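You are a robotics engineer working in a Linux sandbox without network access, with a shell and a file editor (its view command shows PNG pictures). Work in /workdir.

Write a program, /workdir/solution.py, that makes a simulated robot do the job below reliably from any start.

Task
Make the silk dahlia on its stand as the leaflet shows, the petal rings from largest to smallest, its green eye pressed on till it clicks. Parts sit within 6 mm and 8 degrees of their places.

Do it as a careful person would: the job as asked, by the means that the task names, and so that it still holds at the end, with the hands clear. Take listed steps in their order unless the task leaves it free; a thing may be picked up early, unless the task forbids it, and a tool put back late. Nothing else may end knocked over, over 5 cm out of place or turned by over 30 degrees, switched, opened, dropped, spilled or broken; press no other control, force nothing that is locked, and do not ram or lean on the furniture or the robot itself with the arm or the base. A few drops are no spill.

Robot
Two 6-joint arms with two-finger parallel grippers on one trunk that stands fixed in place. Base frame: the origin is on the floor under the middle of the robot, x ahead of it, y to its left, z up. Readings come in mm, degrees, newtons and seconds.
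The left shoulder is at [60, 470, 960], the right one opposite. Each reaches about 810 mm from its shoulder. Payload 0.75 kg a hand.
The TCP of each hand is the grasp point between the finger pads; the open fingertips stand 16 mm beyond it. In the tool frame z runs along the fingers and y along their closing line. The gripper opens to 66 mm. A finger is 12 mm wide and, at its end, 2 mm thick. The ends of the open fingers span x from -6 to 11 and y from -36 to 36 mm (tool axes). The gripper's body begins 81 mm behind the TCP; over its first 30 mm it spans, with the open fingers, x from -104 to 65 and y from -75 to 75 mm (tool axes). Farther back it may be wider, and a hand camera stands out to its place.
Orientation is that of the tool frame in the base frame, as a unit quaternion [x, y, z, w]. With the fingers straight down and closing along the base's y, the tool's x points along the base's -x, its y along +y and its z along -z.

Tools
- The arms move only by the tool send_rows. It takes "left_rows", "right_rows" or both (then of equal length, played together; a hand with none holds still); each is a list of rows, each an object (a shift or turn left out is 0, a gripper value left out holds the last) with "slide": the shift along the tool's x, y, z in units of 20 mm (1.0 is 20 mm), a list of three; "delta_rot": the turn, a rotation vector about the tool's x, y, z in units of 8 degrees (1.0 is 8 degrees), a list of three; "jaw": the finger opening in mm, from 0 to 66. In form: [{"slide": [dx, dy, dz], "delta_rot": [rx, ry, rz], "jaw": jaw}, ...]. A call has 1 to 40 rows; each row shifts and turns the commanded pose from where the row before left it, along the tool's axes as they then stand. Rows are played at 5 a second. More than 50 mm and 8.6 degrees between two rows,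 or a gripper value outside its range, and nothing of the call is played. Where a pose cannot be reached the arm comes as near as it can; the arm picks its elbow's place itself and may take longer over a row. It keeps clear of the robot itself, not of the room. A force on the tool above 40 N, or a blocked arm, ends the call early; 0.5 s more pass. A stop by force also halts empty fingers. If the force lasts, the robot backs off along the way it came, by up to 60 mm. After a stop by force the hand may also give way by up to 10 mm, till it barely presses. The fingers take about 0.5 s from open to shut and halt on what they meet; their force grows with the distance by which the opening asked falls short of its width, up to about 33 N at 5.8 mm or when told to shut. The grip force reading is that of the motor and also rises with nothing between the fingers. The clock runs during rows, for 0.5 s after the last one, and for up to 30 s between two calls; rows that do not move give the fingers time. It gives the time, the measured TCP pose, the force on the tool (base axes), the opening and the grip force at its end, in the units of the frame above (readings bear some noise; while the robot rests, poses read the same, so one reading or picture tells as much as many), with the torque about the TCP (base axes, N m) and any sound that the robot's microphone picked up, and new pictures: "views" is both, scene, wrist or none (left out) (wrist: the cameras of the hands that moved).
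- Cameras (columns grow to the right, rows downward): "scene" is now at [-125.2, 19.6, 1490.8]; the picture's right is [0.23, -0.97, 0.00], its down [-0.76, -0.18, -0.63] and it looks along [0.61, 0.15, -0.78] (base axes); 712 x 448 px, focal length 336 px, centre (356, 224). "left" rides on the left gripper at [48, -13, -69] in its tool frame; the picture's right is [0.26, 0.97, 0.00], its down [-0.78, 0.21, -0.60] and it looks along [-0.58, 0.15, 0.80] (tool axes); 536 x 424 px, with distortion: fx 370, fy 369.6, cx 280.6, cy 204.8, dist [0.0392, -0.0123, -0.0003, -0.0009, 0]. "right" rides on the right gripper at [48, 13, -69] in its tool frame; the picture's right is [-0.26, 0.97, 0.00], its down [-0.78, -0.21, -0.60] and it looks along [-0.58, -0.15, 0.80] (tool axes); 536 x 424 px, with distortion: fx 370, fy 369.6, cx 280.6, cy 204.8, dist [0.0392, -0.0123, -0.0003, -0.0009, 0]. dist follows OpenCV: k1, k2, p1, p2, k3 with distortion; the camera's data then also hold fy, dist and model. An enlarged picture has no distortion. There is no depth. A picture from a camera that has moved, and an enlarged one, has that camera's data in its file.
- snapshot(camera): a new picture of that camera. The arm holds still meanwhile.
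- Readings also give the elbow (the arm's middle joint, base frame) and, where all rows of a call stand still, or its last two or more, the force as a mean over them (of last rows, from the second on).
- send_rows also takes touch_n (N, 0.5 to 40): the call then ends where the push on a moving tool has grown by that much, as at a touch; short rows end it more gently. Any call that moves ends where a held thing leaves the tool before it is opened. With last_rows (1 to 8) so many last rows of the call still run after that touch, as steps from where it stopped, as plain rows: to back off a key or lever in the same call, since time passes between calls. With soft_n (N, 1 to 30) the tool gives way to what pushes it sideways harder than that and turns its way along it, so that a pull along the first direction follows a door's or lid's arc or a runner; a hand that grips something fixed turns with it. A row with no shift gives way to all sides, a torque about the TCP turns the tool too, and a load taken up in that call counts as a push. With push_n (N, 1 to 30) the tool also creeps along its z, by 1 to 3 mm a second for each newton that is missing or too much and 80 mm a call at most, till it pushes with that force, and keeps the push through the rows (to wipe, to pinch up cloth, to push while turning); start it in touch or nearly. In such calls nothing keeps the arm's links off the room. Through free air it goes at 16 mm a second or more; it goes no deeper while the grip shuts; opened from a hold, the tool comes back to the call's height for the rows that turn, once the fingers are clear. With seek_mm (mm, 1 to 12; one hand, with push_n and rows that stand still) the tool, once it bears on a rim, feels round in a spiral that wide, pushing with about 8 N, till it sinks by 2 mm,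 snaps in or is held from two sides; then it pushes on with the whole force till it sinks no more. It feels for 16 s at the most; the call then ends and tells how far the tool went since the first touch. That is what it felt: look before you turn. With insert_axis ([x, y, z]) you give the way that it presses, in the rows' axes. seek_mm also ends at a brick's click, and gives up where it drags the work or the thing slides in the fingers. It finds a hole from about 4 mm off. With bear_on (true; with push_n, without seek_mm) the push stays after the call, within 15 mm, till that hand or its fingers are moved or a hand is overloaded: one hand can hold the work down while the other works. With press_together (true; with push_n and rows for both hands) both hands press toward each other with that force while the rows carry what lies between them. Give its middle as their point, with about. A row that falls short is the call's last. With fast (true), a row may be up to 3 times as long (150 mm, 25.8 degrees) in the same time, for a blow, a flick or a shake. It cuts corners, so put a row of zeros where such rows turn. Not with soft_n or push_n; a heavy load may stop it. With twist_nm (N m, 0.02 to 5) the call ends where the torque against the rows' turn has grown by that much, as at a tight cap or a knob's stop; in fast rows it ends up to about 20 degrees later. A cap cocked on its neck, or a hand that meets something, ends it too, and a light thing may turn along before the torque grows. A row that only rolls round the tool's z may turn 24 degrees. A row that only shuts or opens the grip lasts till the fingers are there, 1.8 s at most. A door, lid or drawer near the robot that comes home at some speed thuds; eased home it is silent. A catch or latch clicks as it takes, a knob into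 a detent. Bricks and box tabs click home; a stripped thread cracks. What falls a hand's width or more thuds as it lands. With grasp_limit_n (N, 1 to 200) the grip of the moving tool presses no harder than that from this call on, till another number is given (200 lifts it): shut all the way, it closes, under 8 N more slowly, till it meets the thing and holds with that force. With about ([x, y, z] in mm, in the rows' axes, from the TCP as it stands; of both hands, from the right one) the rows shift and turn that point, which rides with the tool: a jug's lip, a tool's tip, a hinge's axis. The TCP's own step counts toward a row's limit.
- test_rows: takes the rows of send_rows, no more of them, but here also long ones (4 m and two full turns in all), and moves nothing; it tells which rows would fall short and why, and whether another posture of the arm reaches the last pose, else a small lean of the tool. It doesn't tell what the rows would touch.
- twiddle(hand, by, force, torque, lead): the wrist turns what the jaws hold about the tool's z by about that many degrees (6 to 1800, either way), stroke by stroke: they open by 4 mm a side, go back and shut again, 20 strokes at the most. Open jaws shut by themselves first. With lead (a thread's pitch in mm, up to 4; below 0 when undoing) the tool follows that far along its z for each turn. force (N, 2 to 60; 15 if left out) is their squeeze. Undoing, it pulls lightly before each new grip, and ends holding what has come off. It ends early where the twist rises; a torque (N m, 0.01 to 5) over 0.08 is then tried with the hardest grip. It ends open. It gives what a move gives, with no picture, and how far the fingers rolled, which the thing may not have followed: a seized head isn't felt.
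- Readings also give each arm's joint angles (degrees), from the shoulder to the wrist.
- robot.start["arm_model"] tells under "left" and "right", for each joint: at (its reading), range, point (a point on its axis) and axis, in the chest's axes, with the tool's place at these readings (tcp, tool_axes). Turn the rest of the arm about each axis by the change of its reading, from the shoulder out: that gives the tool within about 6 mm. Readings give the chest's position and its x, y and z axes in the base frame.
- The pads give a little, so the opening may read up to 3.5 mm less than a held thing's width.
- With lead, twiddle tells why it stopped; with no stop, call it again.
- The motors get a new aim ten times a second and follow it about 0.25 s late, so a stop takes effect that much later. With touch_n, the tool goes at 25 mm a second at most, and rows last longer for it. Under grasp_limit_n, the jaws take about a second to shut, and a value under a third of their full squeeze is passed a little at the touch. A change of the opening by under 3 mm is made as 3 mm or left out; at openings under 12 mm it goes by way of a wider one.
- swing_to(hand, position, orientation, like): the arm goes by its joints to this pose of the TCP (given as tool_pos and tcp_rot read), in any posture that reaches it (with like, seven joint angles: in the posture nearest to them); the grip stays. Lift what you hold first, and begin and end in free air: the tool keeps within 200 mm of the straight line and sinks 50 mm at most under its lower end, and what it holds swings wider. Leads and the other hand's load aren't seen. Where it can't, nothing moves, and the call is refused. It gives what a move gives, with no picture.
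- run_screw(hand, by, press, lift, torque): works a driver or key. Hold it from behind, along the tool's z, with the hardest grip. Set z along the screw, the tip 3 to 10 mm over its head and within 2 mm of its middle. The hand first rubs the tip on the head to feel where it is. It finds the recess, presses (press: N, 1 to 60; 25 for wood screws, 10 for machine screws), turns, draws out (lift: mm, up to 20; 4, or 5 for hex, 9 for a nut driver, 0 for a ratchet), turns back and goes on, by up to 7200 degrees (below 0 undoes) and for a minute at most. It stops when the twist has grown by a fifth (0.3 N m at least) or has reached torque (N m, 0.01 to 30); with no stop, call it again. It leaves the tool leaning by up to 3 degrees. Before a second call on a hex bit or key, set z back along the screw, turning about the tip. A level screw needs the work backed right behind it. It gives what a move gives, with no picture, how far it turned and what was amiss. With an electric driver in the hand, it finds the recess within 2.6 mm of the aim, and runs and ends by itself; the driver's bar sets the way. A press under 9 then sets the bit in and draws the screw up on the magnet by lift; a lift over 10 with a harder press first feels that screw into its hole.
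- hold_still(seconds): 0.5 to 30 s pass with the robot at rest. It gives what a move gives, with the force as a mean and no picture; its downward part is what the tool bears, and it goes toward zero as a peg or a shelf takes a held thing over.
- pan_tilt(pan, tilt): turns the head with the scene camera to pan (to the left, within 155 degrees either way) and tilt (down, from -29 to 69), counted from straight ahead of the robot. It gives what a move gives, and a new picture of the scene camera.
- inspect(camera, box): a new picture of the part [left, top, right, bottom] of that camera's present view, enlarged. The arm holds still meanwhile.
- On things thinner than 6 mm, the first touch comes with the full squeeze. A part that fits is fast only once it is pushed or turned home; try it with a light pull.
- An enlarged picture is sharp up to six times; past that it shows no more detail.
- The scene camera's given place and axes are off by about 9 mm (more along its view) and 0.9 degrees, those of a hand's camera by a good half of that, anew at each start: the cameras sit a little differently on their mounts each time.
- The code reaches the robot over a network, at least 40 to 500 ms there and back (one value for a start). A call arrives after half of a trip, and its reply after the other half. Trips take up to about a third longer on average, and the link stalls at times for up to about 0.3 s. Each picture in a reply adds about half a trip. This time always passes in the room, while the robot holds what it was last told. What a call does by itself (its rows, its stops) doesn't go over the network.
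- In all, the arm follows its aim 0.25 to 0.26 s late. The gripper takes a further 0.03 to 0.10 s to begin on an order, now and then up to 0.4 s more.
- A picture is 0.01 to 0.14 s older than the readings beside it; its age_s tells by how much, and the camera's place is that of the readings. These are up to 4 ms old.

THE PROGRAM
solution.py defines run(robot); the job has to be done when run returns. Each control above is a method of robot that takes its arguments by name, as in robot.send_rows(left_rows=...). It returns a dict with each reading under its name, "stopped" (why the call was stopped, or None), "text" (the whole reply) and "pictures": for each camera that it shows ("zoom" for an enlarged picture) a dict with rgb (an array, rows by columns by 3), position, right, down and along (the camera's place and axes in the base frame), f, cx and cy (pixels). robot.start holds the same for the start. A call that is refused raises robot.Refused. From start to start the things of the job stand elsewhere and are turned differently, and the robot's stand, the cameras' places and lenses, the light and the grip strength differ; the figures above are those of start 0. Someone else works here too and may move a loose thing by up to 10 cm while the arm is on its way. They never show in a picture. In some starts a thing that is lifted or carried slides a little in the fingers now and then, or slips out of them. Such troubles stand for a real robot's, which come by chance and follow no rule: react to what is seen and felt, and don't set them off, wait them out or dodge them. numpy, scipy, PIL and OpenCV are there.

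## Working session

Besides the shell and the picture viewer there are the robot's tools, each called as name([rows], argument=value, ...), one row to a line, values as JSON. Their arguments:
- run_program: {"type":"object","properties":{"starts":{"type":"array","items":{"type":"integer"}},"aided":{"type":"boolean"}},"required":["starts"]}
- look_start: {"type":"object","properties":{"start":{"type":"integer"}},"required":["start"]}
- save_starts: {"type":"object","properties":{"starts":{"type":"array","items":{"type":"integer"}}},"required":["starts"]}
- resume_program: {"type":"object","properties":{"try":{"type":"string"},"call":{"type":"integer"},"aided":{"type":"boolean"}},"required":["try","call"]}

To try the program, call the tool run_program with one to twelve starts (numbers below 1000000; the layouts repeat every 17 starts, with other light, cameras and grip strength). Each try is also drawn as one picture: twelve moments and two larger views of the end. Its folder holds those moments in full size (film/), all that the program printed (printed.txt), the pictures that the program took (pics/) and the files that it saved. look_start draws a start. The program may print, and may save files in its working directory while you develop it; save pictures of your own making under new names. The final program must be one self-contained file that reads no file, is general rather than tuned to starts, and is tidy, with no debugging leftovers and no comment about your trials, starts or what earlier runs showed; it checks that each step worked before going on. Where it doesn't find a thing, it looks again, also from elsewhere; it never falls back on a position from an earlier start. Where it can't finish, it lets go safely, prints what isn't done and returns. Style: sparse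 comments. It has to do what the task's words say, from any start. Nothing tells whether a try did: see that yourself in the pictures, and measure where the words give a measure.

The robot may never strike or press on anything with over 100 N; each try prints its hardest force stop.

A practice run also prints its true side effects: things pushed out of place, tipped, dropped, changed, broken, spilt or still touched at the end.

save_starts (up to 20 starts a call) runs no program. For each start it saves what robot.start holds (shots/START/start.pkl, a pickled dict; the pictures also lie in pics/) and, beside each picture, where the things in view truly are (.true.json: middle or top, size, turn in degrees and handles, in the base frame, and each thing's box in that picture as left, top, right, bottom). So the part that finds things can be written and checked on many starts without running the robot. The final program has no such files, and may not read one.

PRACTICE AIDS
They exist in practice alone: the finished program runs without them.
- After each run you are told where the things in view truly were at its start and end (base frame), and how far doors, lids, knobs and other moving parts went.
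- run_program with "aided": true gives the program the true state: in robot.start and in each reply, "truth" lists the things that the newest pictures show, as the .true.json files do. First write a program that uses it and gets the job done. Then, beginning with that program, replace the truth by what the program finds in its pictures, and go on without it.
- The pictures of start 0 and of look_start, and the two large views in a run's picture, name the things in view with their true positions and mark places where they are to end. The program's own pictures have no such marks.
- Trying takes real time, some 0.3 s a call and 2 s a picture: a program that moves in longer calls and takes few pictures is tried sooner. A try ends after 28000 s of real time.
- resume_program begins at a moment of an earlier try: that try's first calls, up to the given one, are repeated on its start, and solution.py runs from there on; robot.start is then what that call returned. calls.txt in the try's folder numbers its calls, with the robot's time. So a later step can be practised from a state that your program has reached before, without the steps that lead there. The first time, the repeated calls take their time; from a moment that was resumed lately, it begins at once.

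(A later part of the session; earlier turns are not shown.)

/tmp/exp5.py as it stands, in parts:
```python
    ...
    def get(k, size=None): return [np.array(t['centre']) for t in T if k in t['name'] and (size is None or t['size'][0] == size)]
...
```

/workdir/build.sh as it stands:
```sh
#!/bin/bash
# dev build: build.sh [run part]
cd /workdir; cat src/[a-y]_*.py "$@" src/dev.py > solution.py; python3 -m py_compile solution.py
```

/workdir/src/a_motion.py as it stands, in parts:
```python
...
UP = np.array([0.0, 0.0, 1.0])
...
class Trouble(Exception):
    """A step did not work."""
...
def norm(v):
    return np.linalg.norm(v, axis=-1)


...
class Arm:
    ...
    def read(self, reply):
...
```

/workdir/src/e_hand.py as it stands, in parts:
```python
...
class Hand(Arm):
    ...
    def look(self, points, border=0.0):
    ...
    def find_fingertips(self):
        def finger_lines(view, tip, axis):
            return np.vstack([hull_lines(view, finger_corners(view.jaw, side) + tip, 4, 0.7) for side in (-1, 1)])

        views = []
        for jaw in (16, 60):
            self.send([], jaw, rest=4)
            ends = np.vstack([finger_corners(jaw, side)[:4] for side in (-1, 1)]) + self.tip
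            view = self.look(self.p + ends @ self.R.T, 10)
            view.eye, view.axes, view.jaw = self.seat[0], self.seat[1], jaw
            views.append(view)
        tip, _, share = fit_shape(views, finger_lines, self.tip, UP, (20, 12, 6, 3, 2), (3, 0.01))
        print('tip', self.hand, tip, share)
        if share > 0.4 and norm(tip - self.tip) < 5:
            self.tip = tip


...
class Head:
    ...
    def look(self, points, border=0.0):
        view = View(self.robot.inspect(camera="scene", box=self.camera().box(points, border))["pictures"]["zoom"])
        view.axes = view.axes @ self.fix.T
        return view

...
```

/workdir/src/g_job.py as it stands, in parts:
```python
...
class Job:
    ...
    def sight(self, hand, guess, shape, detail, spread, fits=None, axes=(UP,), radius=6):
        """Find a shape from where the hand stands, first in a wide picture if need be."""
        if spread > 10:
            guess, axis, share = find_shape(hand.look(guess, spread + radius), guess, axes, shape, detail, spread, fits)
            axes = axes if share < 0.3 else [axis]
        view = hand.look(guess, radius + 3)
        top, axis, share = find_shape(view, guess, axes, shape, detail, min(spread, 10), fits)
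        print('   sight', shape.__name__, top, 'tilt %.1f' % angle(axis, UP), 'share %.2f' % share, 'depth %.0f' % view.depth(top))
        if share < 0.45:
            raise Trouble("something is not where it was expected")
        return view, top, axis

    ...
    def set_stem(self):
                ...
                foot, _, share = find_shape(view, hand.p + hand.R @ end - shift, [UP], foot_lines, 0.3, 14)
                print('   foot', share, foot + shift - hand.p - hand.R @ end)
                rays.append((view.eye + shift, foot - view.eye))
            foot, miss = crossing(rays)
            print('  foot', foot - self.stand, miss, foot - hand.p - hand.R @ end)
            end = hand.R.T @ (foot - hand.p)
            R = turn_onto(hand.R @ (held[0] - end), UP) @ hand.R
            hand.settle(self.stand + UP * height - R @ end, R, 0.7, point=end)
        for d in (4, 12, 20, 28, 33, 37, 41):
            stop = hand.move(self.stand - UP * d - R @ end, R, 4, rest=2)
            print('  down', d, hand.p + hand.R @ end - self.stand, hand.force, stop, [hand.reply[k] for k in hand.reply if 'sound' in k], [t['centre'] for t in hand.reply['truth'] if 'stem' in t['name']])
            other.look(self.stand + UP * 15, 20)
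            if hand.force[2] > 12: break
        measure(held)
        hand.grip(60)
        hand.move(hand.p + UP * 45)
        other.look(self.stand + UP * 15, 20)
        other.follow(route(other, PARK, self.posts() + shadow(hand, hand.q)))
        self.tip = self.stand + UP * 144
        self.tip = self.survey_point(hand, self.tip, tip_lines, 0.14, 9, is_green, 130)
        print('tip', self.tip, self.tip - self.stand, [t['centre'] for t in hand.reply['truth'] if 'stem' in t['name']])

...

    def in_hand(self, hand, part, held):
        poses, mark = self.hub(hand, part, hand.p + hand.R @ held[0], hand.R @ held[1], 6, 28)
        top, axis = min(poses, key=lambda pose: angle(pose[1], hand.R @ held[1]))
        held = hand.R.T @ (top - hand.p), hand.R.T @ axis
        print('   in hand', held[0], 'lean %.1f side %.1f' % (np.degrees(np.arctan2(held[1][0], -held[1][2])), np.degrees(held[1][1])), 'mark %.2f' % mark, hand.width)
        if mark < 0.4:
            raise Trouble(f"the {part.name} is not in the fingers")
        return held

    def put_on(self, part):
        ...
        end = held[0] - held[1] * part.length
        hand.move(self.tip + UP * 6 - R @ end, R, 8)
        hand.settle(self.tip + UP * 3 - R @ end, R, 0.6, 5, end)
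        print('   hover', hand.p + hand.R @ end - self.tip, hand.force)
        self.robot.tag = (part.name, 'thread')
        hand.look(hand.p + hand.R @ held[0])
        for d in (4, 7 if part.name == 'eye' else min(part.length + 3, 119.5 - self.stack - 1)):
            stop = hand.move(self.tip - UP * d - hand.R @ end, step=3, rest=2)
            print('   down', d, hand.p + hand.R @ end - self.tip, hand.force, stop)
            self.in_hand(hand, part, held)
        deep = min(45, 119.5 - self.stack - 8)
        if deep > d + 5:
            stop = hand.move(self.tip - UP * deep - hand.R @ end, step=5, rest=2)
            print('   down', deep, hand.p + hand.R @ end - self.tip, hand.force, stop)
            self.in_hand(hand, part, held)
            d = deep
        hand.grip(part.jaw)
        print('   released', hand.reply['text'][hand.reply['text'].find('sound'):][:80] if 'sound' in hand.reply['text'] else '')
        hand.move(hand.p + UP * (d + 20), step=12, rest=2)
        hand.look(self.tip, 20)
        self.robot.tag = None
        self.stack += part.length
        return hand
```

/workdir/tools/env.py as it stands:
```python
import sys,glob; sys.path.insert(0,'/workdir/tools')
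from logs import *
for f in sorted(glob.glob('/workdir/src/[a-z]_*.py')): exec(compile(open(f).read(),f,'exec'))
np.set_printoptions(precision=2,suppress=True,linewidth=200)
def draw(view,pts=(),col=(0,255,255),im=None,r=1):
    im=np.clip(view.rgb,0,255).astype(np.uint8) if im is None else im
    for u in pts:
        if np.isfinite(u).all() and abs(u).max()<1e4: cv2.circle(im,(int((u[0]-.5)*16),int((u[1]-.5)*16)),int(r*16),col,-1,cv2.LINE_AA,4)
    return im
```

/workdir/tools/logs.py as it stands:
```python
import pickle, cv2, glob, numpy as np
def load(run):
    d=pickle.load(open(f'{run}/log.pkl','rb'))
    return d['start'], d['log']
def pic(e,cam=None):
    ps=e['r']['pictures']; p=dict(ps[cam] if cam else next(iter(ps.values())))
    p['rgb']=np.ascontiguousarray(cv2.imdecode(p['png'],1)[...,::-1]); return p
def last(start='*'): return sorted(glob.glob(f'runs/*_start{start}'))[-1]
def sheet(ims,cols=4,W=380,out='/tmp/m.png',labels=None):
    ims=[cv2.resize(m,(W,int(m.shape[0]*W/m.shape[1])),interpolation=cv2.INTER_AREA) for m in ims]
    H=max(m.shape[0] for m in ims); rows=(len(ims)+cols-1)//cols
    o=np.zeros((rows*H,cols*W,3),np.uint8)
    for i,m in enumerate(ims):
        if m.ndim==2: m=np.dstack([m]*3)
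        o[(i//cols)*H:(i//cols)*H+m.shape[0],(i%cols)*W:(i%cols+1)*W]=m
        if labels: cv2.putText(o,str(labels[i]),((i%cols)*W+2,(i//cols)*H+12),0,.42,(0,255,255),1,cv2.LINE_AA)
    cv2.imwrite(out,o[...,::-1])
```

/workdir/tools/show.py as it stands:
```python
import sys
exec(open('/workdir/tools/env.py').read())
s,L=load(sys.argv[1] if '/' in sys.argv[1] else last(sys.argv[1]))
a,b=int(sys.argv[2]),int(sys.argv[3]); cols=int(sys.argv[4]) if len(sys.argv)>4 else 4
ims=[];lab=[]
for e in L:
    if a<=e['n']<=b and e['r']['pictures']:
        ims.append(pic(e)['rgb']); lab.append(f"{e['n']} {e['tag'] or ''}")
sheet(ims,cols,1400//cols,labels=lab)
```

```bash
cd /workdir && sed -n '/watch/,$p' runs/*_start9/../$(ls runs | tail -1)/printed.txt | head -150
```

```text
   watch 0.7967115715469855 [-26.58  53.39  54.34 -57.53  74.69 -78.84] 64.04109859646199
   sight hole_lines [493.83 -15.79 750.22] tilt 2.4 share 0.84 depth 964
   sight hole_lines [456.01 -14.16 776.98] tilt 1.6 share 0.80 depth 219
   foot 1.0 [ 7.11  8.51 15.53]
   sight hole_lines [480.13 -14.66 748.45] tilt 1.4 share 0.84 depth 957
   foot 1.0 [-13.31   0.8   19.17]
  foot [-3.84 -1.83 13.09] 0.08110474699189774 [0.7  0.35 2.11]
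   sight hole_lines [455.77 -14.44 776.53] tilt 1.1 share 0.72 depth 220
   foot 1.0 [ 5.82  7.74 13.03]
   sight hole_lines [480.72 -14.65 747.69] tilt 1.3 share 0.79 depth 958
   foot 1.0 [ 5.66 -0.46 -8.29]
  foot [-1.31  1.07  7.63] 0.015380477820125731 [-0.41 -0.31 -0.85]
  down 4 [ 0.57 -0.04 -5.07] [4.2 9.4 0. ] None [] [[458.0, -11.0, 863.0]]
  down 12 [  0.25  -0.23 -12.05] [0.6 2.1 2.6] None [] [[457.0, -10.0, 856.0]]
  down 20 [  0.3    0.43 -20.37] [0.  1.8 1.5] None [] [[457.0, -10.0, 847.0]]
  down 28 [ -0.19   0.48 -27.09] [0.5 1.3 1.5] None [] [[457.0, -10.0, 841.0]]
  down 33 [ -0.07   0.78 -31.78] [0.7 1.3 2.5] None [] [[457.0, -10.0, 836.0]]
  down 37 [  4.26   0.41 -33.49] [1.6 6.1 9.1] None [] [[458.0, -10.0, 835.0]]
  down 41 [  3.85  -0.5  -33.45] [-2.4 -6.2  7.6] None [] [[458.0, -10.0, 835.0]]
   sight tip_lines [457.55 -14.84 921.7 ] tilt 2.1 share 0.87 depth 76
held [16.02 -0.22  1.07] [ 0.68  0.02 -0.73] (array([15.5 , -0.29,  1.44]), array([ 0.69,  0.  , -0.72]))
   sight tip_lines [457.02 -15.69 921.7 ] tilt 2.1 share 0.91 depth 126
   sight tip_lines [457.22 -15.47 921.36] tilt 1.5 share 1.00 depth 125
   crossing [457.19 -15.58 921.41] miss 0.11 angle 26 [-0.03 -0.11  0.05]
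tip [457.19 -15.58 921.41] [  1.05  -1.49 143.32] [[457.0, -11.0, 835.0]]
== first leaf collar
   sight tip_lines [457.34 -15.41 921.15] tilt 2.3 share 0.91 depth 125
   sight tip_lines [457.31 -15.49 921.91] tilt 1.5 share 1.00 depth 125
   crossing [457.29 -15.41 921.27] miss 0.01 angle 27 [-0.02  0.08 -0.64]
   sight tip_lines [457.32 -15.54 922.12] tilt 0.9 share 1.00 depth 141
   tip [457.36 -15.47 921.27] [ 0.17  0.12 -0.14]
   located [ 516.97 -206.18  764.46] tilt 0.5 agree 0.3
   last look [ 0.55 -0.31 -0.33] 1.0
   at [-0.13 -0.83 -0.6 ] [-5.5 -1.3  1.1]
   in hand [ 6.43 -0.12 10.82] lean 30.4 side 1.4 mark 0.90 11.9
   in hand [ 6.54 -0.1  10.68] lean 29.7 side 2.1 mark 0.71 11.7
   hover [-0.01 -0.05  3.22] [ 7.7  5.9 -0.4]
   down 4 [-0.38 -0.18 -6.15] [1.8 1.8 0.9] None
   in hand [ 6.46 -0.14 10.84] lean 29.5 side 0.3 mark 0.73 11.7
   down 21 [ -0.81  -0.35 -20.49] [0.5 1.5 1.8] None
   in hand [ 6.64 -0.08 10.51] lean 30.8 side -1.0 mark 0.75 11.7
   down 45 [ -0.03  -0.11 -45.55] [1.3 0.1 1.8] None
   in hand [11.66  1.43 -6.63] lean -21.1 side -9.6 mark 0.17 11.7
Traceback (most recent call last):
  File "solution.py", line 1106, in run
    _run(SPY)
    ~~~~^^^^^
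  File "solution.py", line 1067, in run
    hand = job.put_on(part)
  File "solution.py", line 1039, in put_on
    self.in_hand(hand, part, held)
    ~~~~~~~~~~~~^^^^^^^^^^^^^^^^^^
  File "solution.py", line 970, in in_hand
    raise Trouble(f"the {part.name} is not in the fingers")
<run_path>.Trouble: the first leaf collar is not in the fingers

END calls 187 cpu 14
tip left [ 3.24  0.81 18.1 ] 0.7620967741935484
tip right [ 3.86 -0.35 15.66] 0.47410358565737054
   sight hole_lines [448.53 -20.35 776.3 ] tilt 0.8 share 0.80 depth 149
   sight hole_lines [448.58 -19.89 776.16] tilt 1.3 share 0.68 depth 145
   crossing [448.8  -19.92 777.3 ] miss 0.03 angle 24 [ 0.23 -0.03  1.15]
   sight hole_lines [455.04 -13.25 777.21] tilt 0.3 share 0.72 depth 147
   sight hole_lines [455.37 -13.54 776.7 ] tilt 3.3 share 0.68 depth 145
   crossing [455.43 -13.48 778.09] miss 0.12 angle 24 [0.06 0.06 1.4 ]
waists [ 0.86 -0.09] [array([448.8 , -19.92, 777.3 ]), array([455.43, -13.48, 778.09])]
   sight knob_lines [ 553.69 -327.5   803.56] tilt 2.1 share 0.79 depth 267
   sight tip_lines [ 557.97 -325.81  926.3 ] tilt 2.5 share 0.87 depth 147
   sight knob_lines [ 553.85 -327.68  804.24] tilt 2.0 share 0.81 depth 267
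stem [ 557.97 -325.81  926.3 ] [0.03 0.02 1.  ]
cost 1.1182258035546944
   sight tip_lines [ 556.81 -324.01  921.82] tilt 3.1 share 1.00 depth 115
gripped 3.8 [0.2  0.48 1.39]
   sight tip_lines [ 557.99 -323.76  922.1 ] tilt 3.8 share 0.94 depth 76
held [15.77 -0.04  1.08] [ 0.66  0.03 -0.75] (array([17.87, -0.48, -2.45]), array([ 0.69,  0.  , -0.72]))
force [-0.5 -0.6 -2.5]
   sight tip_lines [ 560.01 -324.29  976.35] tilt 3.6 share 0.90 depth 76
held [15.59 -0.24  1.42] [ 0.66  0.02 -0.75] (array([15.77, -0.04,  1.08]), array([ 0.69,  0.  , -0.72]))
cost 1.3654430897250829
   sight tip_lines [455.18 -14.31 966.96] tilt 1.6 share 0.86 depth 76
held [15.5  -0.29  1.44] [ 0.66  0.02 -0.75] (array([15.59, -0.24,  1.42]), array([ 0.69,  0.  , -0.72]))
   watch 0.7967115715469855 [-26.58  53.39  54.34 -57.53  74.69 -78.84] 64.04109859646199
   sight hole_lines [493.83 -15.79 750.22] tilt 2.4 share 0.84 depth 964
   sight hole_lines [456.01 -14.16 776.98] tilt 1.6 share 0.80 depth 219
   foot 1.0 [ 7.11  8.51 15.53]
   sight hole_lines [480.13 -14.66 748.45] tilt 1.4 share 0.84 depth 957
   foot 1.0 [-13.31   0.8   19.17]
  foot [-3.84 -1.83 13.09] 0.08110474699189774 [0.7  0.35 2.11]
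   sight hole_lines [455.77 -14.44 776.53] tilt 1.1 share 0.72 depth 220
   foot 1.0 [ 5.82  7.74 13.03]
   sight hole_lines [480.72 -14.65 747.69] tilt 1.3 share 0.79 depth 958
   foot 1.0 [ 5.66 -0.46 -8.29]
  foot [-1.31  1.07  7.63] 0.015380477820125731 [-0.41 -0.31 -0.85]
  down 4 [ 0.57 -0.04 -5.07] [4.2 9.4 0. ] None [] [[458.0, -11.0, 863.0]]
  down 12 [  0.25  -0.23 -12.05] [0.6 2.1 2.6] None [] [[457.0, -10.0, 856.0]]
  down 20 [  0.3    0.43 -20.37] [0.  1.8 1.5] None [] [[457.0, -10.0, 847.0]]
  down 28 [ -0.19   0.48 -27.09] [0.5 1.3 1.5] None [] [[457.0, -10.0, 841.0]]
  down 33 [ -0.07   0.78 -31.78] [0.7 1.3 2.5] None [] [[457.0, -10.0, 836.0]]
  down 37 [  4.26   0.41 -33.49] [1.6 6.1 9.1] None [] [[458.0, -10.0, 835.0]]
  down 41 [  3.85  -0.5  -33.45] [-2.4 -6.2  7.6] None [] [[458.0, -10.0, 835.0]]
   sight tip_lines [457.55 -14.84 921.7 ] tilt 2.1 share 0.87 depth 76
held [16.02 -0.22  1.07] [ 0.68  0.02 -0.73] (array([15.5 , -0.29,  1.44]), array([ 0.69,  0.  , -0.72]))
   sight tip_lines [457.02 -15.69 921.7 ] tilt 2.1 share 0.91 depth 126
   sight tip_lines [457.22 -15.47 921.36] tilt 1.5 share 1.00 depth 125
   crossing [457.19 -15.58 921.41] miss 0.11 angle 26 [-0.03 -0.11  0.05]
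tip [457.19 -15.58 921.41] [  1.05  -1.49 143.32] [[457.0, -11.0, 835.0]]
== first leaf collar
   sight tip_lines [457.34 -15.41 921.15] tilt 2.3 share 0.91 depth 125
   sight tip_lines [457.31 -15.49 921.91] tilt 1.5 share 1.00 depth 125
   crossing [457.29 -15.41 921.27] miss 0.01 angle 27 [-0.02  0.08 -0.64]
   sight tip_lines [457.32 -15.54 922.12] tilt 0.9 share 1.00 depth 141
   tip [457.36 -15.47 921.27] [ 0.17  0.12 -0.14]
   located [ 516.97 -206.18  764.46] tilt 0.5 agree 0.3
   last look [ 0.55 -0.31 -0.33] 1.0
   at [-0.13 -0.83 -0.6 ] [-5.5 -1.3  1.1]
   in hand [ 6.43 -0.12 10.82] lean 30.4 side 1.4 mark 0.90 11.9
   in hand [ 6.54 -0.1  10.68] lean 29.7 side 2.1 mark 0.71 11.7
   hover [-0.01 -0.05  3.22] [ 7.7  5.9 -0.4]
   down 4 [-0.38 -0.18 -6.15] [1.8 1.8 0.9] None
   in hand [ 6.46 -0.14 10.84] lean 29.5 side 0.3 mark 0.73 11.7
   down 21 [ -0.81  -0.35 -20.49] [0.5 1.5 1.8] None
   in hand [ 6.64 -0.08 10.51] lean 30.8 side -1.0 mark 0.75 11.7
   down 45 [ -0.03  -0.11 -45.55] [1.3 0.1 1.8] None
   in hand [11.66  1.43 -6.63] lean -21.1 side -9.6 mark 0.17 11.7
Traceback (most recent call last):
  File "solution.py", line 1106, in run
    _run(SPY)
    ~~~~^^^^^
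  File "solution.py", line 1067, in run
    hand = job.put_on(part)
  File "solution.py", line 1039, in put_on
    self.in_hand(hand, part, held)
    ~~~~~~~~~~~~^^^^^^^^^^^^^^^^^^
  File "solution.py", line 970, in in_hand
    raise Trouble(f"the {part.name} is not in the fingers")
<run_path>.Trouble: the first leaf collar is not in the fingers

END calls 187 cpu 14
tip left [ 3.24  0.81 18.1 ] 0.7620967741935484
tip right [ 3.86 -0.35 15.66] 0.47410358565737054
   sight hole_lines [448.53 -20.35 776.3 ] tilt 0.8 share 0.80 depth 149
   sight hole_lines [448.58 -19.89 776.16] tilt 1.3 share 0.68 depth 145
   crossing [448.8  -19.92 777.3 ] miss 0.03 angle 24 [ 0.23 -0.03  1.15]
   sight hole_lines [455.04 -13.25 777.21] tilt 0.3 share 0.72 depth 147
   sight hole_lines [455.37 -13.54 776.7 ] tilt 3.3 share 0.68 depth 145
   crossing [455.43 -13.48 778.09] miss 0.12 angle 24 [0.06 0.06 1.4 ]
waists [ 0.86 -0.09] [array([448.8 , -19.92, 777.3 ]), array([455.43, -13.48, 778.09])]
   sight knob_lines [ 553.69 -327.5   803.56] tilt 2.1 share 0.79 depth 267
   sight tip_lines [ 557.97 -325.81  926.3 ] tilt 2.5 share 0.87 depth 147
   sight knob_lines [ 553.85 -327.68  804.24] tilt 2.0 share 0.81 depth 267
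```

```bash
cd /workdir && python3 tools/show.py 9 160 190 4; python3 - <<'E'
exec(open('/workdir/tools/env.py').read())
s,L=load(last(9))
for e in L[:76]:
    if e['call']=='send_rows':
        for h in ('left','right'):
            r=e['args'].get(h+'_rows')
            if r and len(r)==4: print(e['n'],h,r[0].get('jaw'),e['r'][h+'_gripper_width'])
print([k for k in L[-2]['r']])
E
```

```text
36 left 16.0 16.2
38 left 60.0 60.1
40 left None 60.1
72 right 16.0 15.7
74 right 60.0 60.5
['stopped', 'text', 't', 'left_tool_pos', 'left_tcp_rot', 'left_contact_force', 'left_mean force', 'left_wrist_torque', 'left_gripper_width', 'left_grasp_force', 'left_joint angles', 'left_elbow', 'right_tool_pos', 'right_tcp_rot', 'right_contact_force', 'right_mean force', 'right_wrist_torque', 'right_gripper_width', 'right_grasp_force', 'right_joint angles', 'right_elbow', "right joints allow a turn about the tool's z of", 'chest position', 'chest axes', 'head pan, tilt', 'truth', 'pictures']
```

View /tmp/m.png

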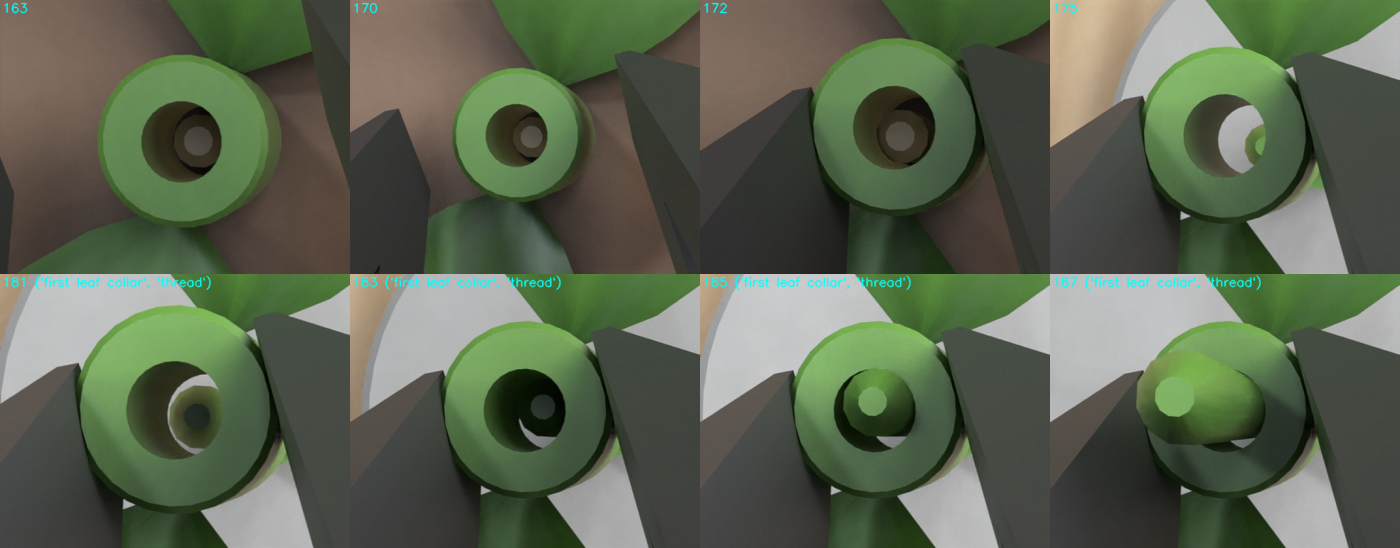

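```bash
cd /workdir && python3 - <<'E'
p='src/g_job.py'; s=open(p).read()
s=s.replace('''hand.force, stop)
            self.in_hand(hand, part, held)
            d = deep''','''hand.force, stop)
            hand.look(hand.p + hand.R @ held[0], 20)
            d = deep''')
s=s.replace("for d in (4, 12, 20, 28, 33, 37, 41):","for d in (6, 20, 31):").replace("self.stand + UP * 144","self.stand + UP * 143.5")
s=s.replace('''        if mark < 0.4:
            raise Trouble(f"the {part.name} is not in the fingers")
        return held''','''        return held if mark > 0.4 else before''').replace("    def in_hand(self, hand, part, held):\n","    def in_hand(self, hand, part, held):\n        before = held\n")
s=s.replace("        print('   sight', shape","        if share < 0.62: print('   sight', shape")
s=s.replace("        self.robot.tag = None\n        self.stack","        print('   truth', [(t['name'][-8:], t['centre']) for t in hand.reply['truth'] + self.robot.log[-1]['r']['truth'] if norm(np.array(t['centre'][:2]) - self.tip[:2]) < 30][-1:])\n        self.robot.tag = None\n        self.stack")
open(p,'w').write(s)
p='src/e_hand.py'; s=open(p).read()
s=s.replace("view.jaw = self.seat[0], self.seat[1], jaw","view.jaw = self.seat[0], self.seat[1], self.width")
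open(p,'w').write(s)
E
./build.sh /tmp/exp5.py; cat > tools/p.sh <<'E'
#!/bin/bash
# p.sh start [from-pattern]: printed text of the last run of a start
f=$(ls -d /workdir/runs/*_start$1 | tail -1)/printed.txt
if [ -n "$2" ]; then sed -n "/$2/,\$p" $f; else cat $f; fi
E
chmod +x tools/p.sh
```

```text
(no output)
```

run_program(starts=[9], aided=true)

```text
start 9: the program ran to its end; ended at 880 s after 573 calls; force stops 0; side effects: none; picture: runs/024_start9/film.png
truly, at the start (base frame, mm): flower stand middle [457.0, -10.0, 760.0], turned 129.0 degrees; dahlia stem middle [558.0, -321.0, 837.0], turned -91.0 degrees; dahlia leaf collar middle [521.0, -202.0, 757.0], turned -91.0 degrees; dahlia leaf collar middle [588.0, -203.0, 757.0], turned -91.0 degrees; dahlia calyx middle [453.0, -161.0, 754.0], turned -91.0 degrees; petal ring middle [547.0, 394.0, 754.0], turned -87.0 degrees; petal ring middle [397.0, 243.0, 758.0], turned -65.0 degrees; petal ring middle [367.0, 434.0, 760.0], turned -52.0 degrees; petal ring middle [580.0, 260.0, 761.0], turned 171.0 degrees; petal ring middle [336.0, -147.0, 762.0], turned 101.0 degrees; petal ring middle [608.0, -351.0, 760.0], turned -51.0 degrees; stamen crown middle [394.0, -346.0, 755.0], turned -153.0 degrees; flower eye middle [361.0, -231.0, 755.0], turned 22.0 degrees; dahlia trimmings board middle [472.0, -241.0, 757.0], turned -91.0 degrees; dahlia parts board middle [468.0, 334.0, 747.0], turned -87.0 degrees
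truly, at the end (base frame, mm): flower stand middle [457.0, -10.0, 760.0], turned 129.0 degrees; dahlia stem middle [458.0, -9.0, 835.0], turned 136.0 degrees; dahlia leaf collar middle [458.0, -9.0, 811.0], turned -95.0 degrees; dahlia leaf collar middle [458.0, -9.0, 829.0], turned -42.0 degrees; dahlia calyx middle [458.0, -9.0, 844.0], turned 114.0 degrees; petal ring middle [459.0, -8.0, 856.0], turned -76.0 degrees; petal ring middle [395.0, 242.0, 758.0], turned -68.0 degrees; petal ring middle [459.0, -8.0, 872.0], turned 125.0 degrees; petal ring middle [459.0, -8.0, 882.0], turned 17.0 degrees; petal ring middle [459.0, -8.0, 891.0], turned -88.0 degrees; petal ring middle [459.0, -7.0, 899.0], turned -8.0 degrees; stamen crown middle [459.0, -8.0, 903.0], turned -9.0 degrees; flower eye middle [457.0, 13.0, 913.0], turned 123.0 degrees; dahlia parts board middle [466.0, 335.0, 747.0], turned -87.0 degrees
 ring', [461.0, -10.0, 891.0])]
== 48 mm ring
   tip [460.72 -14.56 920.53] [ 0.37 -0.19  0.  ]
   located [ 604.02 -355.61  753.21] tilt 0.6 agree 0.2
   last look [-0.82  0.11 -0.31] 1.0
   at [0.55 0.06 0.06] [-3.8 -1.3  1.9]
   in hand [-2.44 -0.05 20.82] lean 29.4 side 1.6 mark 1.00 45.2
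   in hand [-2.37 -0.02 20.69] lean 29.1 side 2.7 mark 1.00 45.2
   hover [-0.14 -0.09  2.46] [ 0.3  0.5 -1.7]
   down 4 [-0.1   0.53 -5.04] [-0.6  0.   0.7] None
   in hand [-2.45 -0.05 20.87] lean 29.2 side 2.5 mark 1.00 45.2
   down 12 [ 0.41 -0.13 -9.64] [ 7.  10.   1.2] None
   in hand [-2.46 -0.04 20.88] lean 28.3 side 2.2 mark 1.00 45.2
   down 17.5 [  0.06   0.05 -20.11] [0.8 1.6 1.8] None
   released 
   truth [('tal ring', [461.0, -11.0, 898.0])]
== stamen crown
   tip [460.49 -14.62 920.53] [-0.23 -0.06  0.  ]
   located [ 390.4  -348.34  754.9 ] tilt 0.4 agree 0.3
   last look [-0.69 -0.19 -0.59] 0.5833333333333334
   at [ 0.48  0.06 -0.06] [ 0.4 -0.1  0.9]
   in hand [ 2.05  0.25 17.64] lean 31.3 side -0.2 mark 0.69 27.7
   in hand [ 2.05  0.28 17.5 ] lean 31.3 side 0.6 mark 0.67 27.7
   hover [-0.51  0.08  1.21] [-1.6 -3.7 -0.1]
   down 4 [-0.21  0.24 -4.74] [1.1 1.4 1.2] None
   in hand [ 1.99  0.26 17.64] lean 31.9 side 0.0 mark 0.63 27.7
   down 9 [ -0.12   0.72 -10.23] [0.5 0.  0.3] None
   in hand [9.21 2.99 2.14] lean 9.4 side -14.4 mark 0.25 27.7
   released 
   truth [('en crown', [461.0, -10.0, 902.0])]
== eye
   tip [460.59 -14.69 920.53] [ 0.1  -0.07  0.  ]
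   located [ 357.63 -234.19  759.71] tilt 1.4 agree 9.7
   last look [-0.55  0.27  0.07] 1.0
   at [-0.02 -0.3  -0.49] [-3.  -1.8  2.1]
   in hand [5.38 0.57 8.58] lean 24.5 side 4.4 mark 1.00 15.1
   in hand [5.26 0.34 8.71] lean 25.0 side 2.3 mark 1.00 15.1
   hover [ 0.32 -0.2   2.8 ] [0.8 0.7 0.8]
   down 4 [-0.19  3.28 -0.68] [2.4 2.8 4.9] None
   in hand [5.37 0.47 7.94] lean 22.9 side 3.7 mark 1.00 15.1
   down 7 [-0.61  2.05 -0.55] [5.6 6.2 3. ] None
   in hand [5.45 0.42 7.96] lean 23.8 side 3.3 mark 1.00 15.1
   released 
   truth [('ower eye', [459.0, 10.0, 915.0])]
press 0 [-0.18  1.08 10.86] [2.8 2.6 0.4] None 
press 3 [ 0.86 -1.26  2.66] [-0.1  0.1  0.7] None 
press 6 [-0.91  0.33  3.76] [8.  6.4 0.2] None 
press 9 [-0.8  -0.34  0.17] [0.6 0.3 1.1] None 
press 12 [-0.06  0.11 -1.33] [1.4 0.1 3.5] None 
press 15 [-0.11  1.98 -1.4 ] [-0.4  0.1  5.9] None 
press 18 [ 0.54  2.88 -1.9 ] [ 2.1  2.3 11.8] None 
press 21 [ 0.8   3.67 -1.69] [ 1.   1.3 12.3] None 
END calls 573 cpu 34
```

```bash
cd /workdir && tools/p.sh 9 '== first' | head -c 9000
```

```text
== first leaf collar
   crossing [453.83 -13.52 920.53] miss 0.01 angle 28 [-0.01  0.01 -0.12]
   tip [453.91 -13.55 920.53] [-0.03 -0.03  0.14]
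   located [ 516.62 -205.73  763.68] tilt 0.2 agree 0.3
   last look [ 0.79 -0.68 -0.78] 1.0
   at [ 0.78 -0.02  0.77] [-3.2 -0.7  1.5]
   in hand [ 3.89  0.35 12.59] lean 29.8 side -0.2 mark 0.79 11.7
   in hand [ 3.89  0.4  12.45] lean 28.1 side 1.5 mark 0.80 11.7
   hover [-1.11  0.36  2.32] [1.1 1.3 1. ]
   down 4 [-1.68  0.33 -7.55] [1.7 1.6 2.6] None
   in hand [ 3.86  0.36 12.34] lean 25.7 side -0.6 mark 0.82 11.5
   down 21 [ -0.57   0.87 -20.12] [0.5 0.6 1.8] None
   in hand [ 3.84  0.35 12.41] lean 25.9 side 0.0 mark 0.71 11.5
   down 45 [ -0.82   0.25 -44.54] [-0.1  1.4  2.3] None
   released 
   truth [('f collar', [456.0, -10.0, 811.0])]
== second leaf collar
   tip [452.73 -13.22 920.53] [-1.18  0.33  0.  ]
   located [ 583.55 -207.97  763.28] tilt 0.1 agree 0.3
   last look [ 0.73 -0.37 -0.59] 1.0
   at [ 1.72 -0.6   1.08] [ 6.9  2.5 -3.5]
   in hand [ 5.21  0.4  14.23] lean 36.9 side 2.3 mark 0.81 11.3
   in hand [ 5.24  0.42 14.18] lean 36.5 side 3.3 mark 0.67 11.3
   hover [ 1.07 -1.36  0.78] [-5.9 -4.6 -0.6]
   down 4 [ 0.75  0.86 -4.23] [1.4 0.1 1.2] None
   in hand [ 5.22  0.4  14.25] lean 37.1 side 2.7 mark 0.67 11.3
   down 21 [ -0.4   -0.03 -21.66] [0.2 0.6 1.9] None
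   in hand [8.24 1.72 7.55] lean 42.5 side 18.7 mark 0.26 11.3
   down 45 [  0.33   0.61 -44.64] [1.3 0.8 2. ] None
   released 
   truth [('f collar', [455.0, -10.0, 829.0])]
== calyx
   tip [452.95 -13.15 920.53] [0.21 0.07 0.  ]
   located [ 450.76 -164.68  758.48] tilt 1.1 agree 0.7
   last look [0.1  0.18 0.16] 1.0
   at [-0.02  0.05  0.39] [-3.3 -2.8  2. ]
   in hand [ 3.49  0.21 12.39] lean 29.9 side -0.1 mark 0.83 12.6
   in hand [ 3.42  0.23 12.39] lean 29.9 side 1.2 mark 0.74 12.6
   hover [0.56 0.2  4.65] [4.6 7.8 1.4]
   down 4 [-0.63  0.33 -8.65] [1.  1.2 2. ] None
   in hand [ 3.35  0.2  12.52] lean 29.8 side 0.1 mark 0.73 12.6
   down 16 [ -0.8   -0.43 -18.06] [-0.5 -1.2  1.7] None
   in hand [ 3.33  0.19 12.58] lean 29.3 side 1.9 mark 0.54 12.6
   down 45 [ -0.4    0.2  -46.15] [-0.5  0.6  1.7] None
   released 
   truth [('ia calyx', [455.0, -10.0, 844.0])]
== 124 mm ring
   crossing [453.28 -14.08 920.3 ] miss 0.03 angle 29 [0.03 0.06 0.54]
   tip [453.21 -14.01 920.3 ] [ 0.27 -0.86 -0.22]
   located [548.23 389.67 753.73] tilt 1.6 agree 4.7
   last look [-1.62 -0.51  0.05] 0.7708333333333334
   at [-0.19 -0.16 -0.65] [-1.3 -0.3  1.7]
   in hand [ 3.55  0.6  13.09] lean 27.7 side -0.0 mark 0.93 12.4
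   in hand [ 3.85  0.46 12.41] lean 27.6 side 1.1 mark 0.82 12.4
   hover [-0.64 -0.06  5.92] [ 8.5 -8.   0. ]
   down 4 [ 0.04 -0.29 -2.81] [-0.1 -0.9  1.8] None
   in hand [ 3.6   0.55 12.91] lean 28.4 side 0.5 mark 0.51 12.4
   down 12 [ -0.09   0.42 -12.41] [ 7.1 -6.   0. ] None
   in hand [ 3.57  0.59 12.95] lean 22.3 side -7.3 mark 0.50 12.4
   down 45 [  0.82   0.37 -44.31] [ 1.5 -0.6  1.5] None
   released 
   truth [('tal ring', [455.0, -9.0, 857.0])]
== 110 mm ring
   tip [454.06 -13.51 920.3 ] [0.84 0.5  0.  ]
   located [396.13 239.51 754.96] tilt 0.6 agree 0.3
   last look [-0.26  0.39  0.25] 1.0
   at [ 2.14 -0.09  1.49] [ 5.1 -3.6 -1.6]
   in hand [ 6.79 -0.42 14.54] lean 52.9 side -14.7 mark 0.23 0.0
   in hand [-0.52  2.54 22.9 ] lean 49.7 side 14.7 mark 0.18 0.0
   hover [0.43 0.2  3.71] [ 2.1 -3.  -2.2]
   down 4 [ 1.71 -0.92 -5.65] [ 0.7 -2.4  1.3] None
   in hand [-0.98  2.49 22.86] lean 42.5 side 8.3 mark 0.17 0.0
   down 12 [  1.52  -0.35 -10.41] [ 5.7 -9.8  0.4] None
   in hand [-0.51  2.26 22.4 ] lean 45.5 side 5.3 mark 0.17 0.0
   down 45 [  8.68  -6.15 -11.35] [ 1.2 -1.7 20.4] None
   released 
   truth [('tal ring', [459.0, -9.0, 857.0])]
== 96 mm ring
   tip [459.82 -13.86 920.3 ] [ 5.76 -0.34  0.  ]
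   located [365.26 430.2  755.98] tilt 0.2 agree 0.5
   last look [-0.38  0.52 -0.31] 1.0
   at [-1.02  0.81 -0.82] [-1.2  0.3  1.9]
   in hand [ 2.45  0.55 12.93] lean 29.3 side -0.9 mark 0.75 13.1
   in hand [ 2.41  0.54 12.87] lean 30.0 side -1.1 mark 0.73 13.1
   hover [-0.57 -0.02  2.88] [ 1.9 -2.1 -1.1]
   down 4 [-0.3  -0.12 -5.23] [ 0.3 -1.3  0.8] None
   in hand [ 2.37  0.55 12.96] lean 30.4 side -1.1 mark 0.74 13.1
   down 12 [ -0.43   0.22 -13.26] [ 0.1 -0.8  1.6] None
   in hand [ 2.32  0.58 13.05] lean 30.1 side -4.0 mark 0.58 13.1
   down 44.5 [ -0.34  -0.15 -45.54] [ 0.5 -0.7  1.8] None
   released 
   truth [('tal ring', [460.0, -9.0, 872.0])]
== 82 mm ring
   tip [460.41 -14.57 920.3 ] [ 0.59 -0.71  0.  ]
   located [579.49 256.4  754.05] tilt 1.2 agree 0.7
   last look [ 0.11  0.09 -0.14] 1.0
   at [-0.2  -0.6   0.22] [-3.4  1.8  1.5]
   in hand [ 3.18  0.59 15.93] lean 30.4 side 0.9 mark 0.85 12.2
   in hand [ 3.16  0.58 15.85] lean 29.5 side -0.1 mark 0.74 12.2
   hover [ 0.48 -0.77  4.05] [ 7.5 -6.9  0. ]
   down 4 [ 0.2   0.02 -4.29] [ 8.  -8.3  0.2] None
   in hand [ 3.07  0.61 16.05] lean 30.7 side 0.2 mark 0.71 12.2
   down 12 [  0.06  -0.24 -11.69] [0.2 0.5 1.4] None
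   in hand [ 3.05  0.61 16.1 ] lean 30.9 side 0.4 mark 0.65 12.2
   down 35.5 [  0.15  -0.46 -35.9 ] [ 0.6 -0.4  2.6] None
   released 
   truth [('tal ring', [460.0, -10.0, 882.0])]
== 62 mm ring
   tip [460.35 -14.38 920.53] [-0.06  0.19  0.22]
   located [ 333.63 -149.32  755.8 ] tilt 0.8 agree 0.5
   last look [-0.78  0.23 -0.16] 1.0
   at [ 1.06  0.53 -0.03] [ 3.   5.1 -2.6]
   in hand [-2.55  0.23 24.1 ] lean 29.3 side 0.2 mark 1.00 61.2
   in hand [-2.6   0.23 23.98] lean 29.4 side -0.2 mark 1.00 61.2
   hover [ 0.32 -0.43  3.14] [-7.2 -5.9 -1.7]
   down 4 [ 0.56 -0.16 -3.24] [6.6 4.8 0.5] None
   in hand [-2.64  0.23 24.07] lean 28.9 side -0.1 mark 0.98 61.2
   down 12 [ -1.4   -0.96 -18.39] [ 0.1 -0.5 -0.4] None
   in hand [-0.92  0.86 20.58] lean 13.5 side 1.5 mark 0.52 61.2
   down 26.5 [ -0.25   0.17 -25.9 ] [0.6 0.5 1.7] None
   released 
   truth [('tal ring', [461.0, -10.0, 891.0])]
== 48 mm ring
   tip [460.72 -14.56 920.53] [ 0.37 -0.19  0.  ]
   located [ 604.02 -355.61  753.21] tilt 0.6 agree 0.2
   last look [-0.82  0.11 -0.31] 1.0
   at [0.55 0.06 0.06] [-3.8 -1.3  1.9]
   in hand [-2.44 -0.05 20.82] lean 29.4 side 1.6 mark 1.00 45.2
   in hand [-2.37 -0.02 20.69] lean 29.1 side 2.7 mark 1.00 45.2
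   hover [-0.14 -0.09  2.46] [ 0.3  0.5 -1.7]
   down 4 [-0.1   0.53 -5.04] [-0.6  0.   0.7] None
   in hand [-2.45 -0.05 20.87] lean 29.2 side 2.5 mark 1.00 45.2
   down 12 [ 0.41 -0.13 -9.64] [ 7.  10.   1.2] None
   in hand [-2.46 -0.04 20.88] lean 28.3 side 2.2 mark 1.00 45.2
   down 17.5 [  0.06   0.05 -20.11] [0.8 1.6 1.8] None
   released 
   truth [('tal ring', [461.0, -11.0, 898.0])]
== stamen crown
   tip [460.49 -14.62 920.53] [-0.23 -0.06  0.  ]
   located [ 390.4  -348.34  754.9 ] tilt 0.4 agree 0.3
   last look [-0.69 -0.19 -0.59] 0.5833333333333334
   at [ 0.48  0.06 -0.06] [ 0.4 -0.1  0.9]
   in hand [ 2.05  0.25 17.64] lean 31.3 side -0.2 mark 0.69 27.7
   in hand [ 2.05  0.28 17.5 ] lean 31.3 side 0.6 mark 0.67 27.7
   hover [-0.51  0.08  1.21] [-1.6 -3.7 -0.1]
   down 4 [-0.21  0.24 -4.74] [1.1 1.4 1.2] None
   in hand [ 1.99  0.26 17.64] lean 31.9 side 0.0 mark 0.63 27.7
   down 9 [ -0.12   0.72 -10.23] [0.5 0.  0.3] None
   in hand [9.21 2.99 2.14] lean 9.4 side -14.4 mark 0.25 27.7
   released 
   truth [('en crown', [461.0, -10.0, 902.0])]
== eye
   tip [460.59 -14.69 920.53] [ 0.1  -0.07  0.  ]
   located [ 357.63 -234.19  759.71] tilt 1.4 agree 9.7
   last look [-0.55  0.27  0.07] 1.0
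   at [-0.02 -0.3  -0.49] [-3.  -1.8  2.1]
   in hand [5.38 0.57 8.58] lean 24.5 side 4.4 mark 1.00 15.1
   in hand [5.26 0.34 8.71] lean 25.0 side 2.3 mark 1.00 15.1
   hover [ 0.32 -0.2   2.8 ] [0.8 0.7 0.8]
   down 4 [-0.19  3.28 -0.68] [2.4 2.8 4.9] None
   in hand [5.37 0.47 7.94] lean 22.9 side 3.7 mark 1.00 15.1
   down 7 [-0.61  2.05 -0.55] [5.6 6.2 3. ] None
   in hand [5.45 0.42 7.96] lean 23.8 side 3.3 mark 1.00 15.1
   released 
   truth [('ower eye', [459.0, 10.0, 915.0])]
press 0 [-0.18  1.08 10.86] [2.8 2.6 0.4] None 
press 3 [ 0.86 -1.26  2.66] [-0.1  0.1  0.7] None 
press 6 [-0.91  0.33  3.76] [8.  6.4 0.2] None 
press 9 [-0.8  -0.34  0.17] [0.6 0.3 1.1] None 
press 12 [-0.06  0.11 -1.33] [1.4 0.1 3.5] None 
press 15 [-0.11  1.98 -1.4 ] [-0.4  0.1  5.9] None 
press 18 [ 0.54  2.88 -1.9 ] [ 2.1  2.3 11.8] None 
press 21 [ 0.8   3.67 -1.69] [ 1.   1.3 12.3] None 
END calls 573 cpu 34
```

View /workdir/runs/024_start9/film.png

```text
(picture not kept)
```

```bash
cd /workdir && python3 - <<'E'
exec(open('/workdir/tools/env.py').read())
s,L=load(last(9))
P=[e for e in L if e['r']['pictures']]
i=[k for k,e in enumerate(P) if e['tag']==('110 mm ring','thread')][0]
j=[k for k,e in enumerate(P) if e['tag']==('eye','thread')][0]
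sel=P[i-4:i-1]+P[j-9:j+7]+P[-2:]
sheet([pic(e)['rgb'] for e in sel],6,250,labels=[e['n'] for e in sel])
E
```

```text
(no output)
```

View /tmp/m.png

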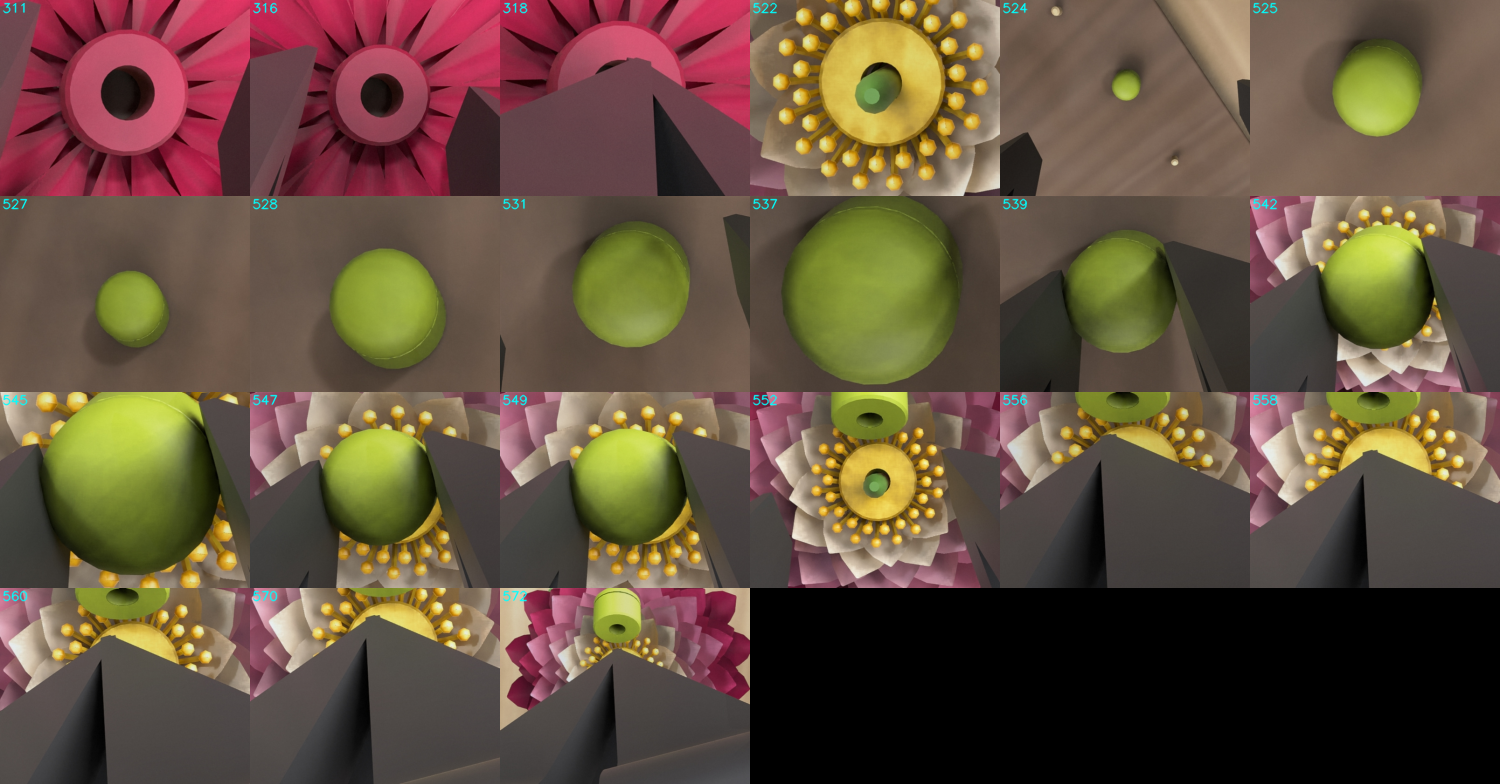

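```bash
cd /workdir && python3 - <<'E'
exec(open('/workdir/tools/env.py').read())
s,L=load(last(9))
for e in L[540:553]:
    T=e['r'].get('truth',[])
    print(e['n'],e['call'],[(t['name'][-5:],t['centre'],t['size']) for t in T if t['name'] in('flower eye','stamen crown','dahlia stem')], e['r'].get('right_contact_force'))
print([t for t in L[547]['r']['truth'] if 'eye' in t['name']])
print(L[545]['r']['text'][:1500])
ims=[pic(L[n-1])['rgb'] for n in (552,572)]
sheet(ims,2,600)
E
```

```text
541 send_rows [(' stem', [459.0, -10.0, 835.0], [13.0, 13.0, 178.0]), ('crown', [461.0, -10.0, 902.0], [30.0, 28.0, 14.0]), ('r eye', [462.0, -9.0, 955.0], [16.0, 16.0, 14.0])] [8.4, 7.6, 0.6]
542 inspect [(' stem', [459.0, -10.0, 835.0], [13.0, 13.0, 178.0]), ('crown', [461.0, -10.0, 902.0], [30.0, 28.0, 14.0]), ('r eye', [462.0, -9.0, 955.0], [16.0, 16.0, 14.0])] None
543 send_rows [(' stem', [459.0, -10.0, 835.0], [13.0, 13.0, 178.0]), ('crown', [461.0, -10.0, 902.0], [30.0, 28.0, 14.0]), ('r eye', [461.0, -10.0, 938.0], [16.0, 16.0, 14.0])] [0.9, 1.1, 1.4]
544 send_rows [(' stem', [459.0, -10.0, 835.0], [13.0, 13.0, 178.0]), ('crown', [461.0, -10.0, 902.0], [30.0, 28.0, 14.0]), ('r eye', [462.0, -10.0, 934.0], [16.0, 16.0, 14.0])] [0.8, 0.7, 0.8]
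545 inspect [(' stem', [459.0, -10.0, 835.0], [13.0, 13.0, 178.0]), ('crown', [461.0, -10.0, 902.0], [30.0, 28.0, 14.0]), ('r eye', [462.0, -10.0, 934.0], [16.0, 16.0, 14.0])] None
546 send_rows [(' stem', [459.0, -10.0, 835.0], [13.0, 13.0, 178.0]), ('crown', [462.0, -10.0, 902.0], [30.0, 28.0, 14.0]), ('r eye', [461.0, -7.0, 930.0], [16.0, 16.0, 14.0])] [2.4, 2.8, 4.9]
547 inspect [(' stem', [459.0, -10.0, 835.0], [13.0, 13.0, 178.0]), ('crown', [462.0, -10.0, 902.0], [30.0, 28.0, 14.0]), ('r eye', [461.0, -7.0, 930.0], [16.0, 16.0, 14.0])] None
548 send_rows [(' stem', [459.0, -11.0, 835.0], [13.0, 13.0, 178.0]), ('crown', [461.0, -11.0, 902.0], [30.0, 28.0, 14.0]), ('r eye', [460.0, -9.0, 930.0], [16.0, 16.0, 14.0])] [5.6, 6.2, 3.0]
549 inspect [(' stem', [459.0, -11.0, 835.0], [13.0, 13.0, 178.0]), ('crown', [461.0, -11.0, 902.0], [30.0, 28.0, 14.0]), ('r eye', [460.0, -9.0, 930.0], [16.0, 16.0, 14.0])] None
550 send_rows [(' stem', [459.0, -10.0, 835.0], [13.0, 13.0, 178.0]), ('crown', [461.0, -9.0, 903.0], [30.0, 28.0, 14.0]), ('r eye', [459.0, 10.0, 915.0], [16.0, 16.0, 14.0])] [5.8, 3.0, 0.7]
551 send_rows [(' stem', [459.0, -10.0, 835.0], [13.0, 13.0, 178.0]), ('crown', [461.0, -9.0, 903.0], [30.0, 28.0, 14.0]), ('r eye', [459.0, 10.0, 915.0], [16.0, 16.0, 14.0])] [-3.4, -3.1, -1.2]
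552 inspect [(' stem', [459.0, -10.0, 835.0], [13.0, 13.0, 178.0]), ('crown', [461.0, -9.0, 903.0], [30.0, 28.0, 14.0]), ('r eye', [459.0, 10.0, 915.0], [16.0, 16.0, 14.0])] None
553 send_rows [(' stem', [459.0, -10.0, 835.0], [13.0, 13.0, 178.0]), ('crown', [461.0, -9.0, 903.0], [30.0, 28.0, 14.0]), ('r eye', [459.0, 10.0, 915.0], [16.0, 16.0, 14.0])] [-2.4, -1.9, -0.1]
[{'name': 'flower eye', 'centre': [460.0, -9.0, 930.0], 'size': [16.0, 16.0, 14.0], 'yaw': -96.0, 'tilt': 4, 'foot_top_z': [923.0, 938.0]}]
t: 849.4
left_tool_pos: [262.4, 482.1, 1098.8]
left_tcp_rot: [-0.009, 0.996, 0.028, 0.086]
left_contact_force: [0.0, -0.3, -0.7]
left_mean force: [-0.04, 0.01, 0.11]
left_wrist_torque: [0.01, 0.02, -0.02]
left_gripper_width: 22.1
left_grasp_force: 0.0
left_joint angles: [-0.1, -35.6, 0.0, 114.7, -3.3, 91.1, 0.5]
left_elbow: [-66.1, 469.8, 1239.0]
right_tool_pos: [461.9, -14.7, 947.5]
right_tcp_rot: [0.611, 0.755, 0.162, -0.174]
right_contact_force: [2.4, 2.8, 4.9]
right_mean force: [3.28, 2.15, 5.8]
right_wrist_torque: [-0.07, 0.06, 0.03]
right_gripper_width: 15.1
right_grasp_force: 7.7
right_joint angles: [41.3, 44.2, 0.0, 47.5, 23.7, 73.8, 115.3]
right_elbow: [249.1, -304.1, 1134.0]
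right joints allow a turn about the tool's z of: [60.0, -290.0]
chest position: [-0.1, -0.2, 960.0]
chest axes: [[1.0, 0.0, 0.0001], [0.0, 1.0, 0.0], [-0.0001, 0.0, 1.0]]
head pan, tilt: [-0.1, 50.1]
```

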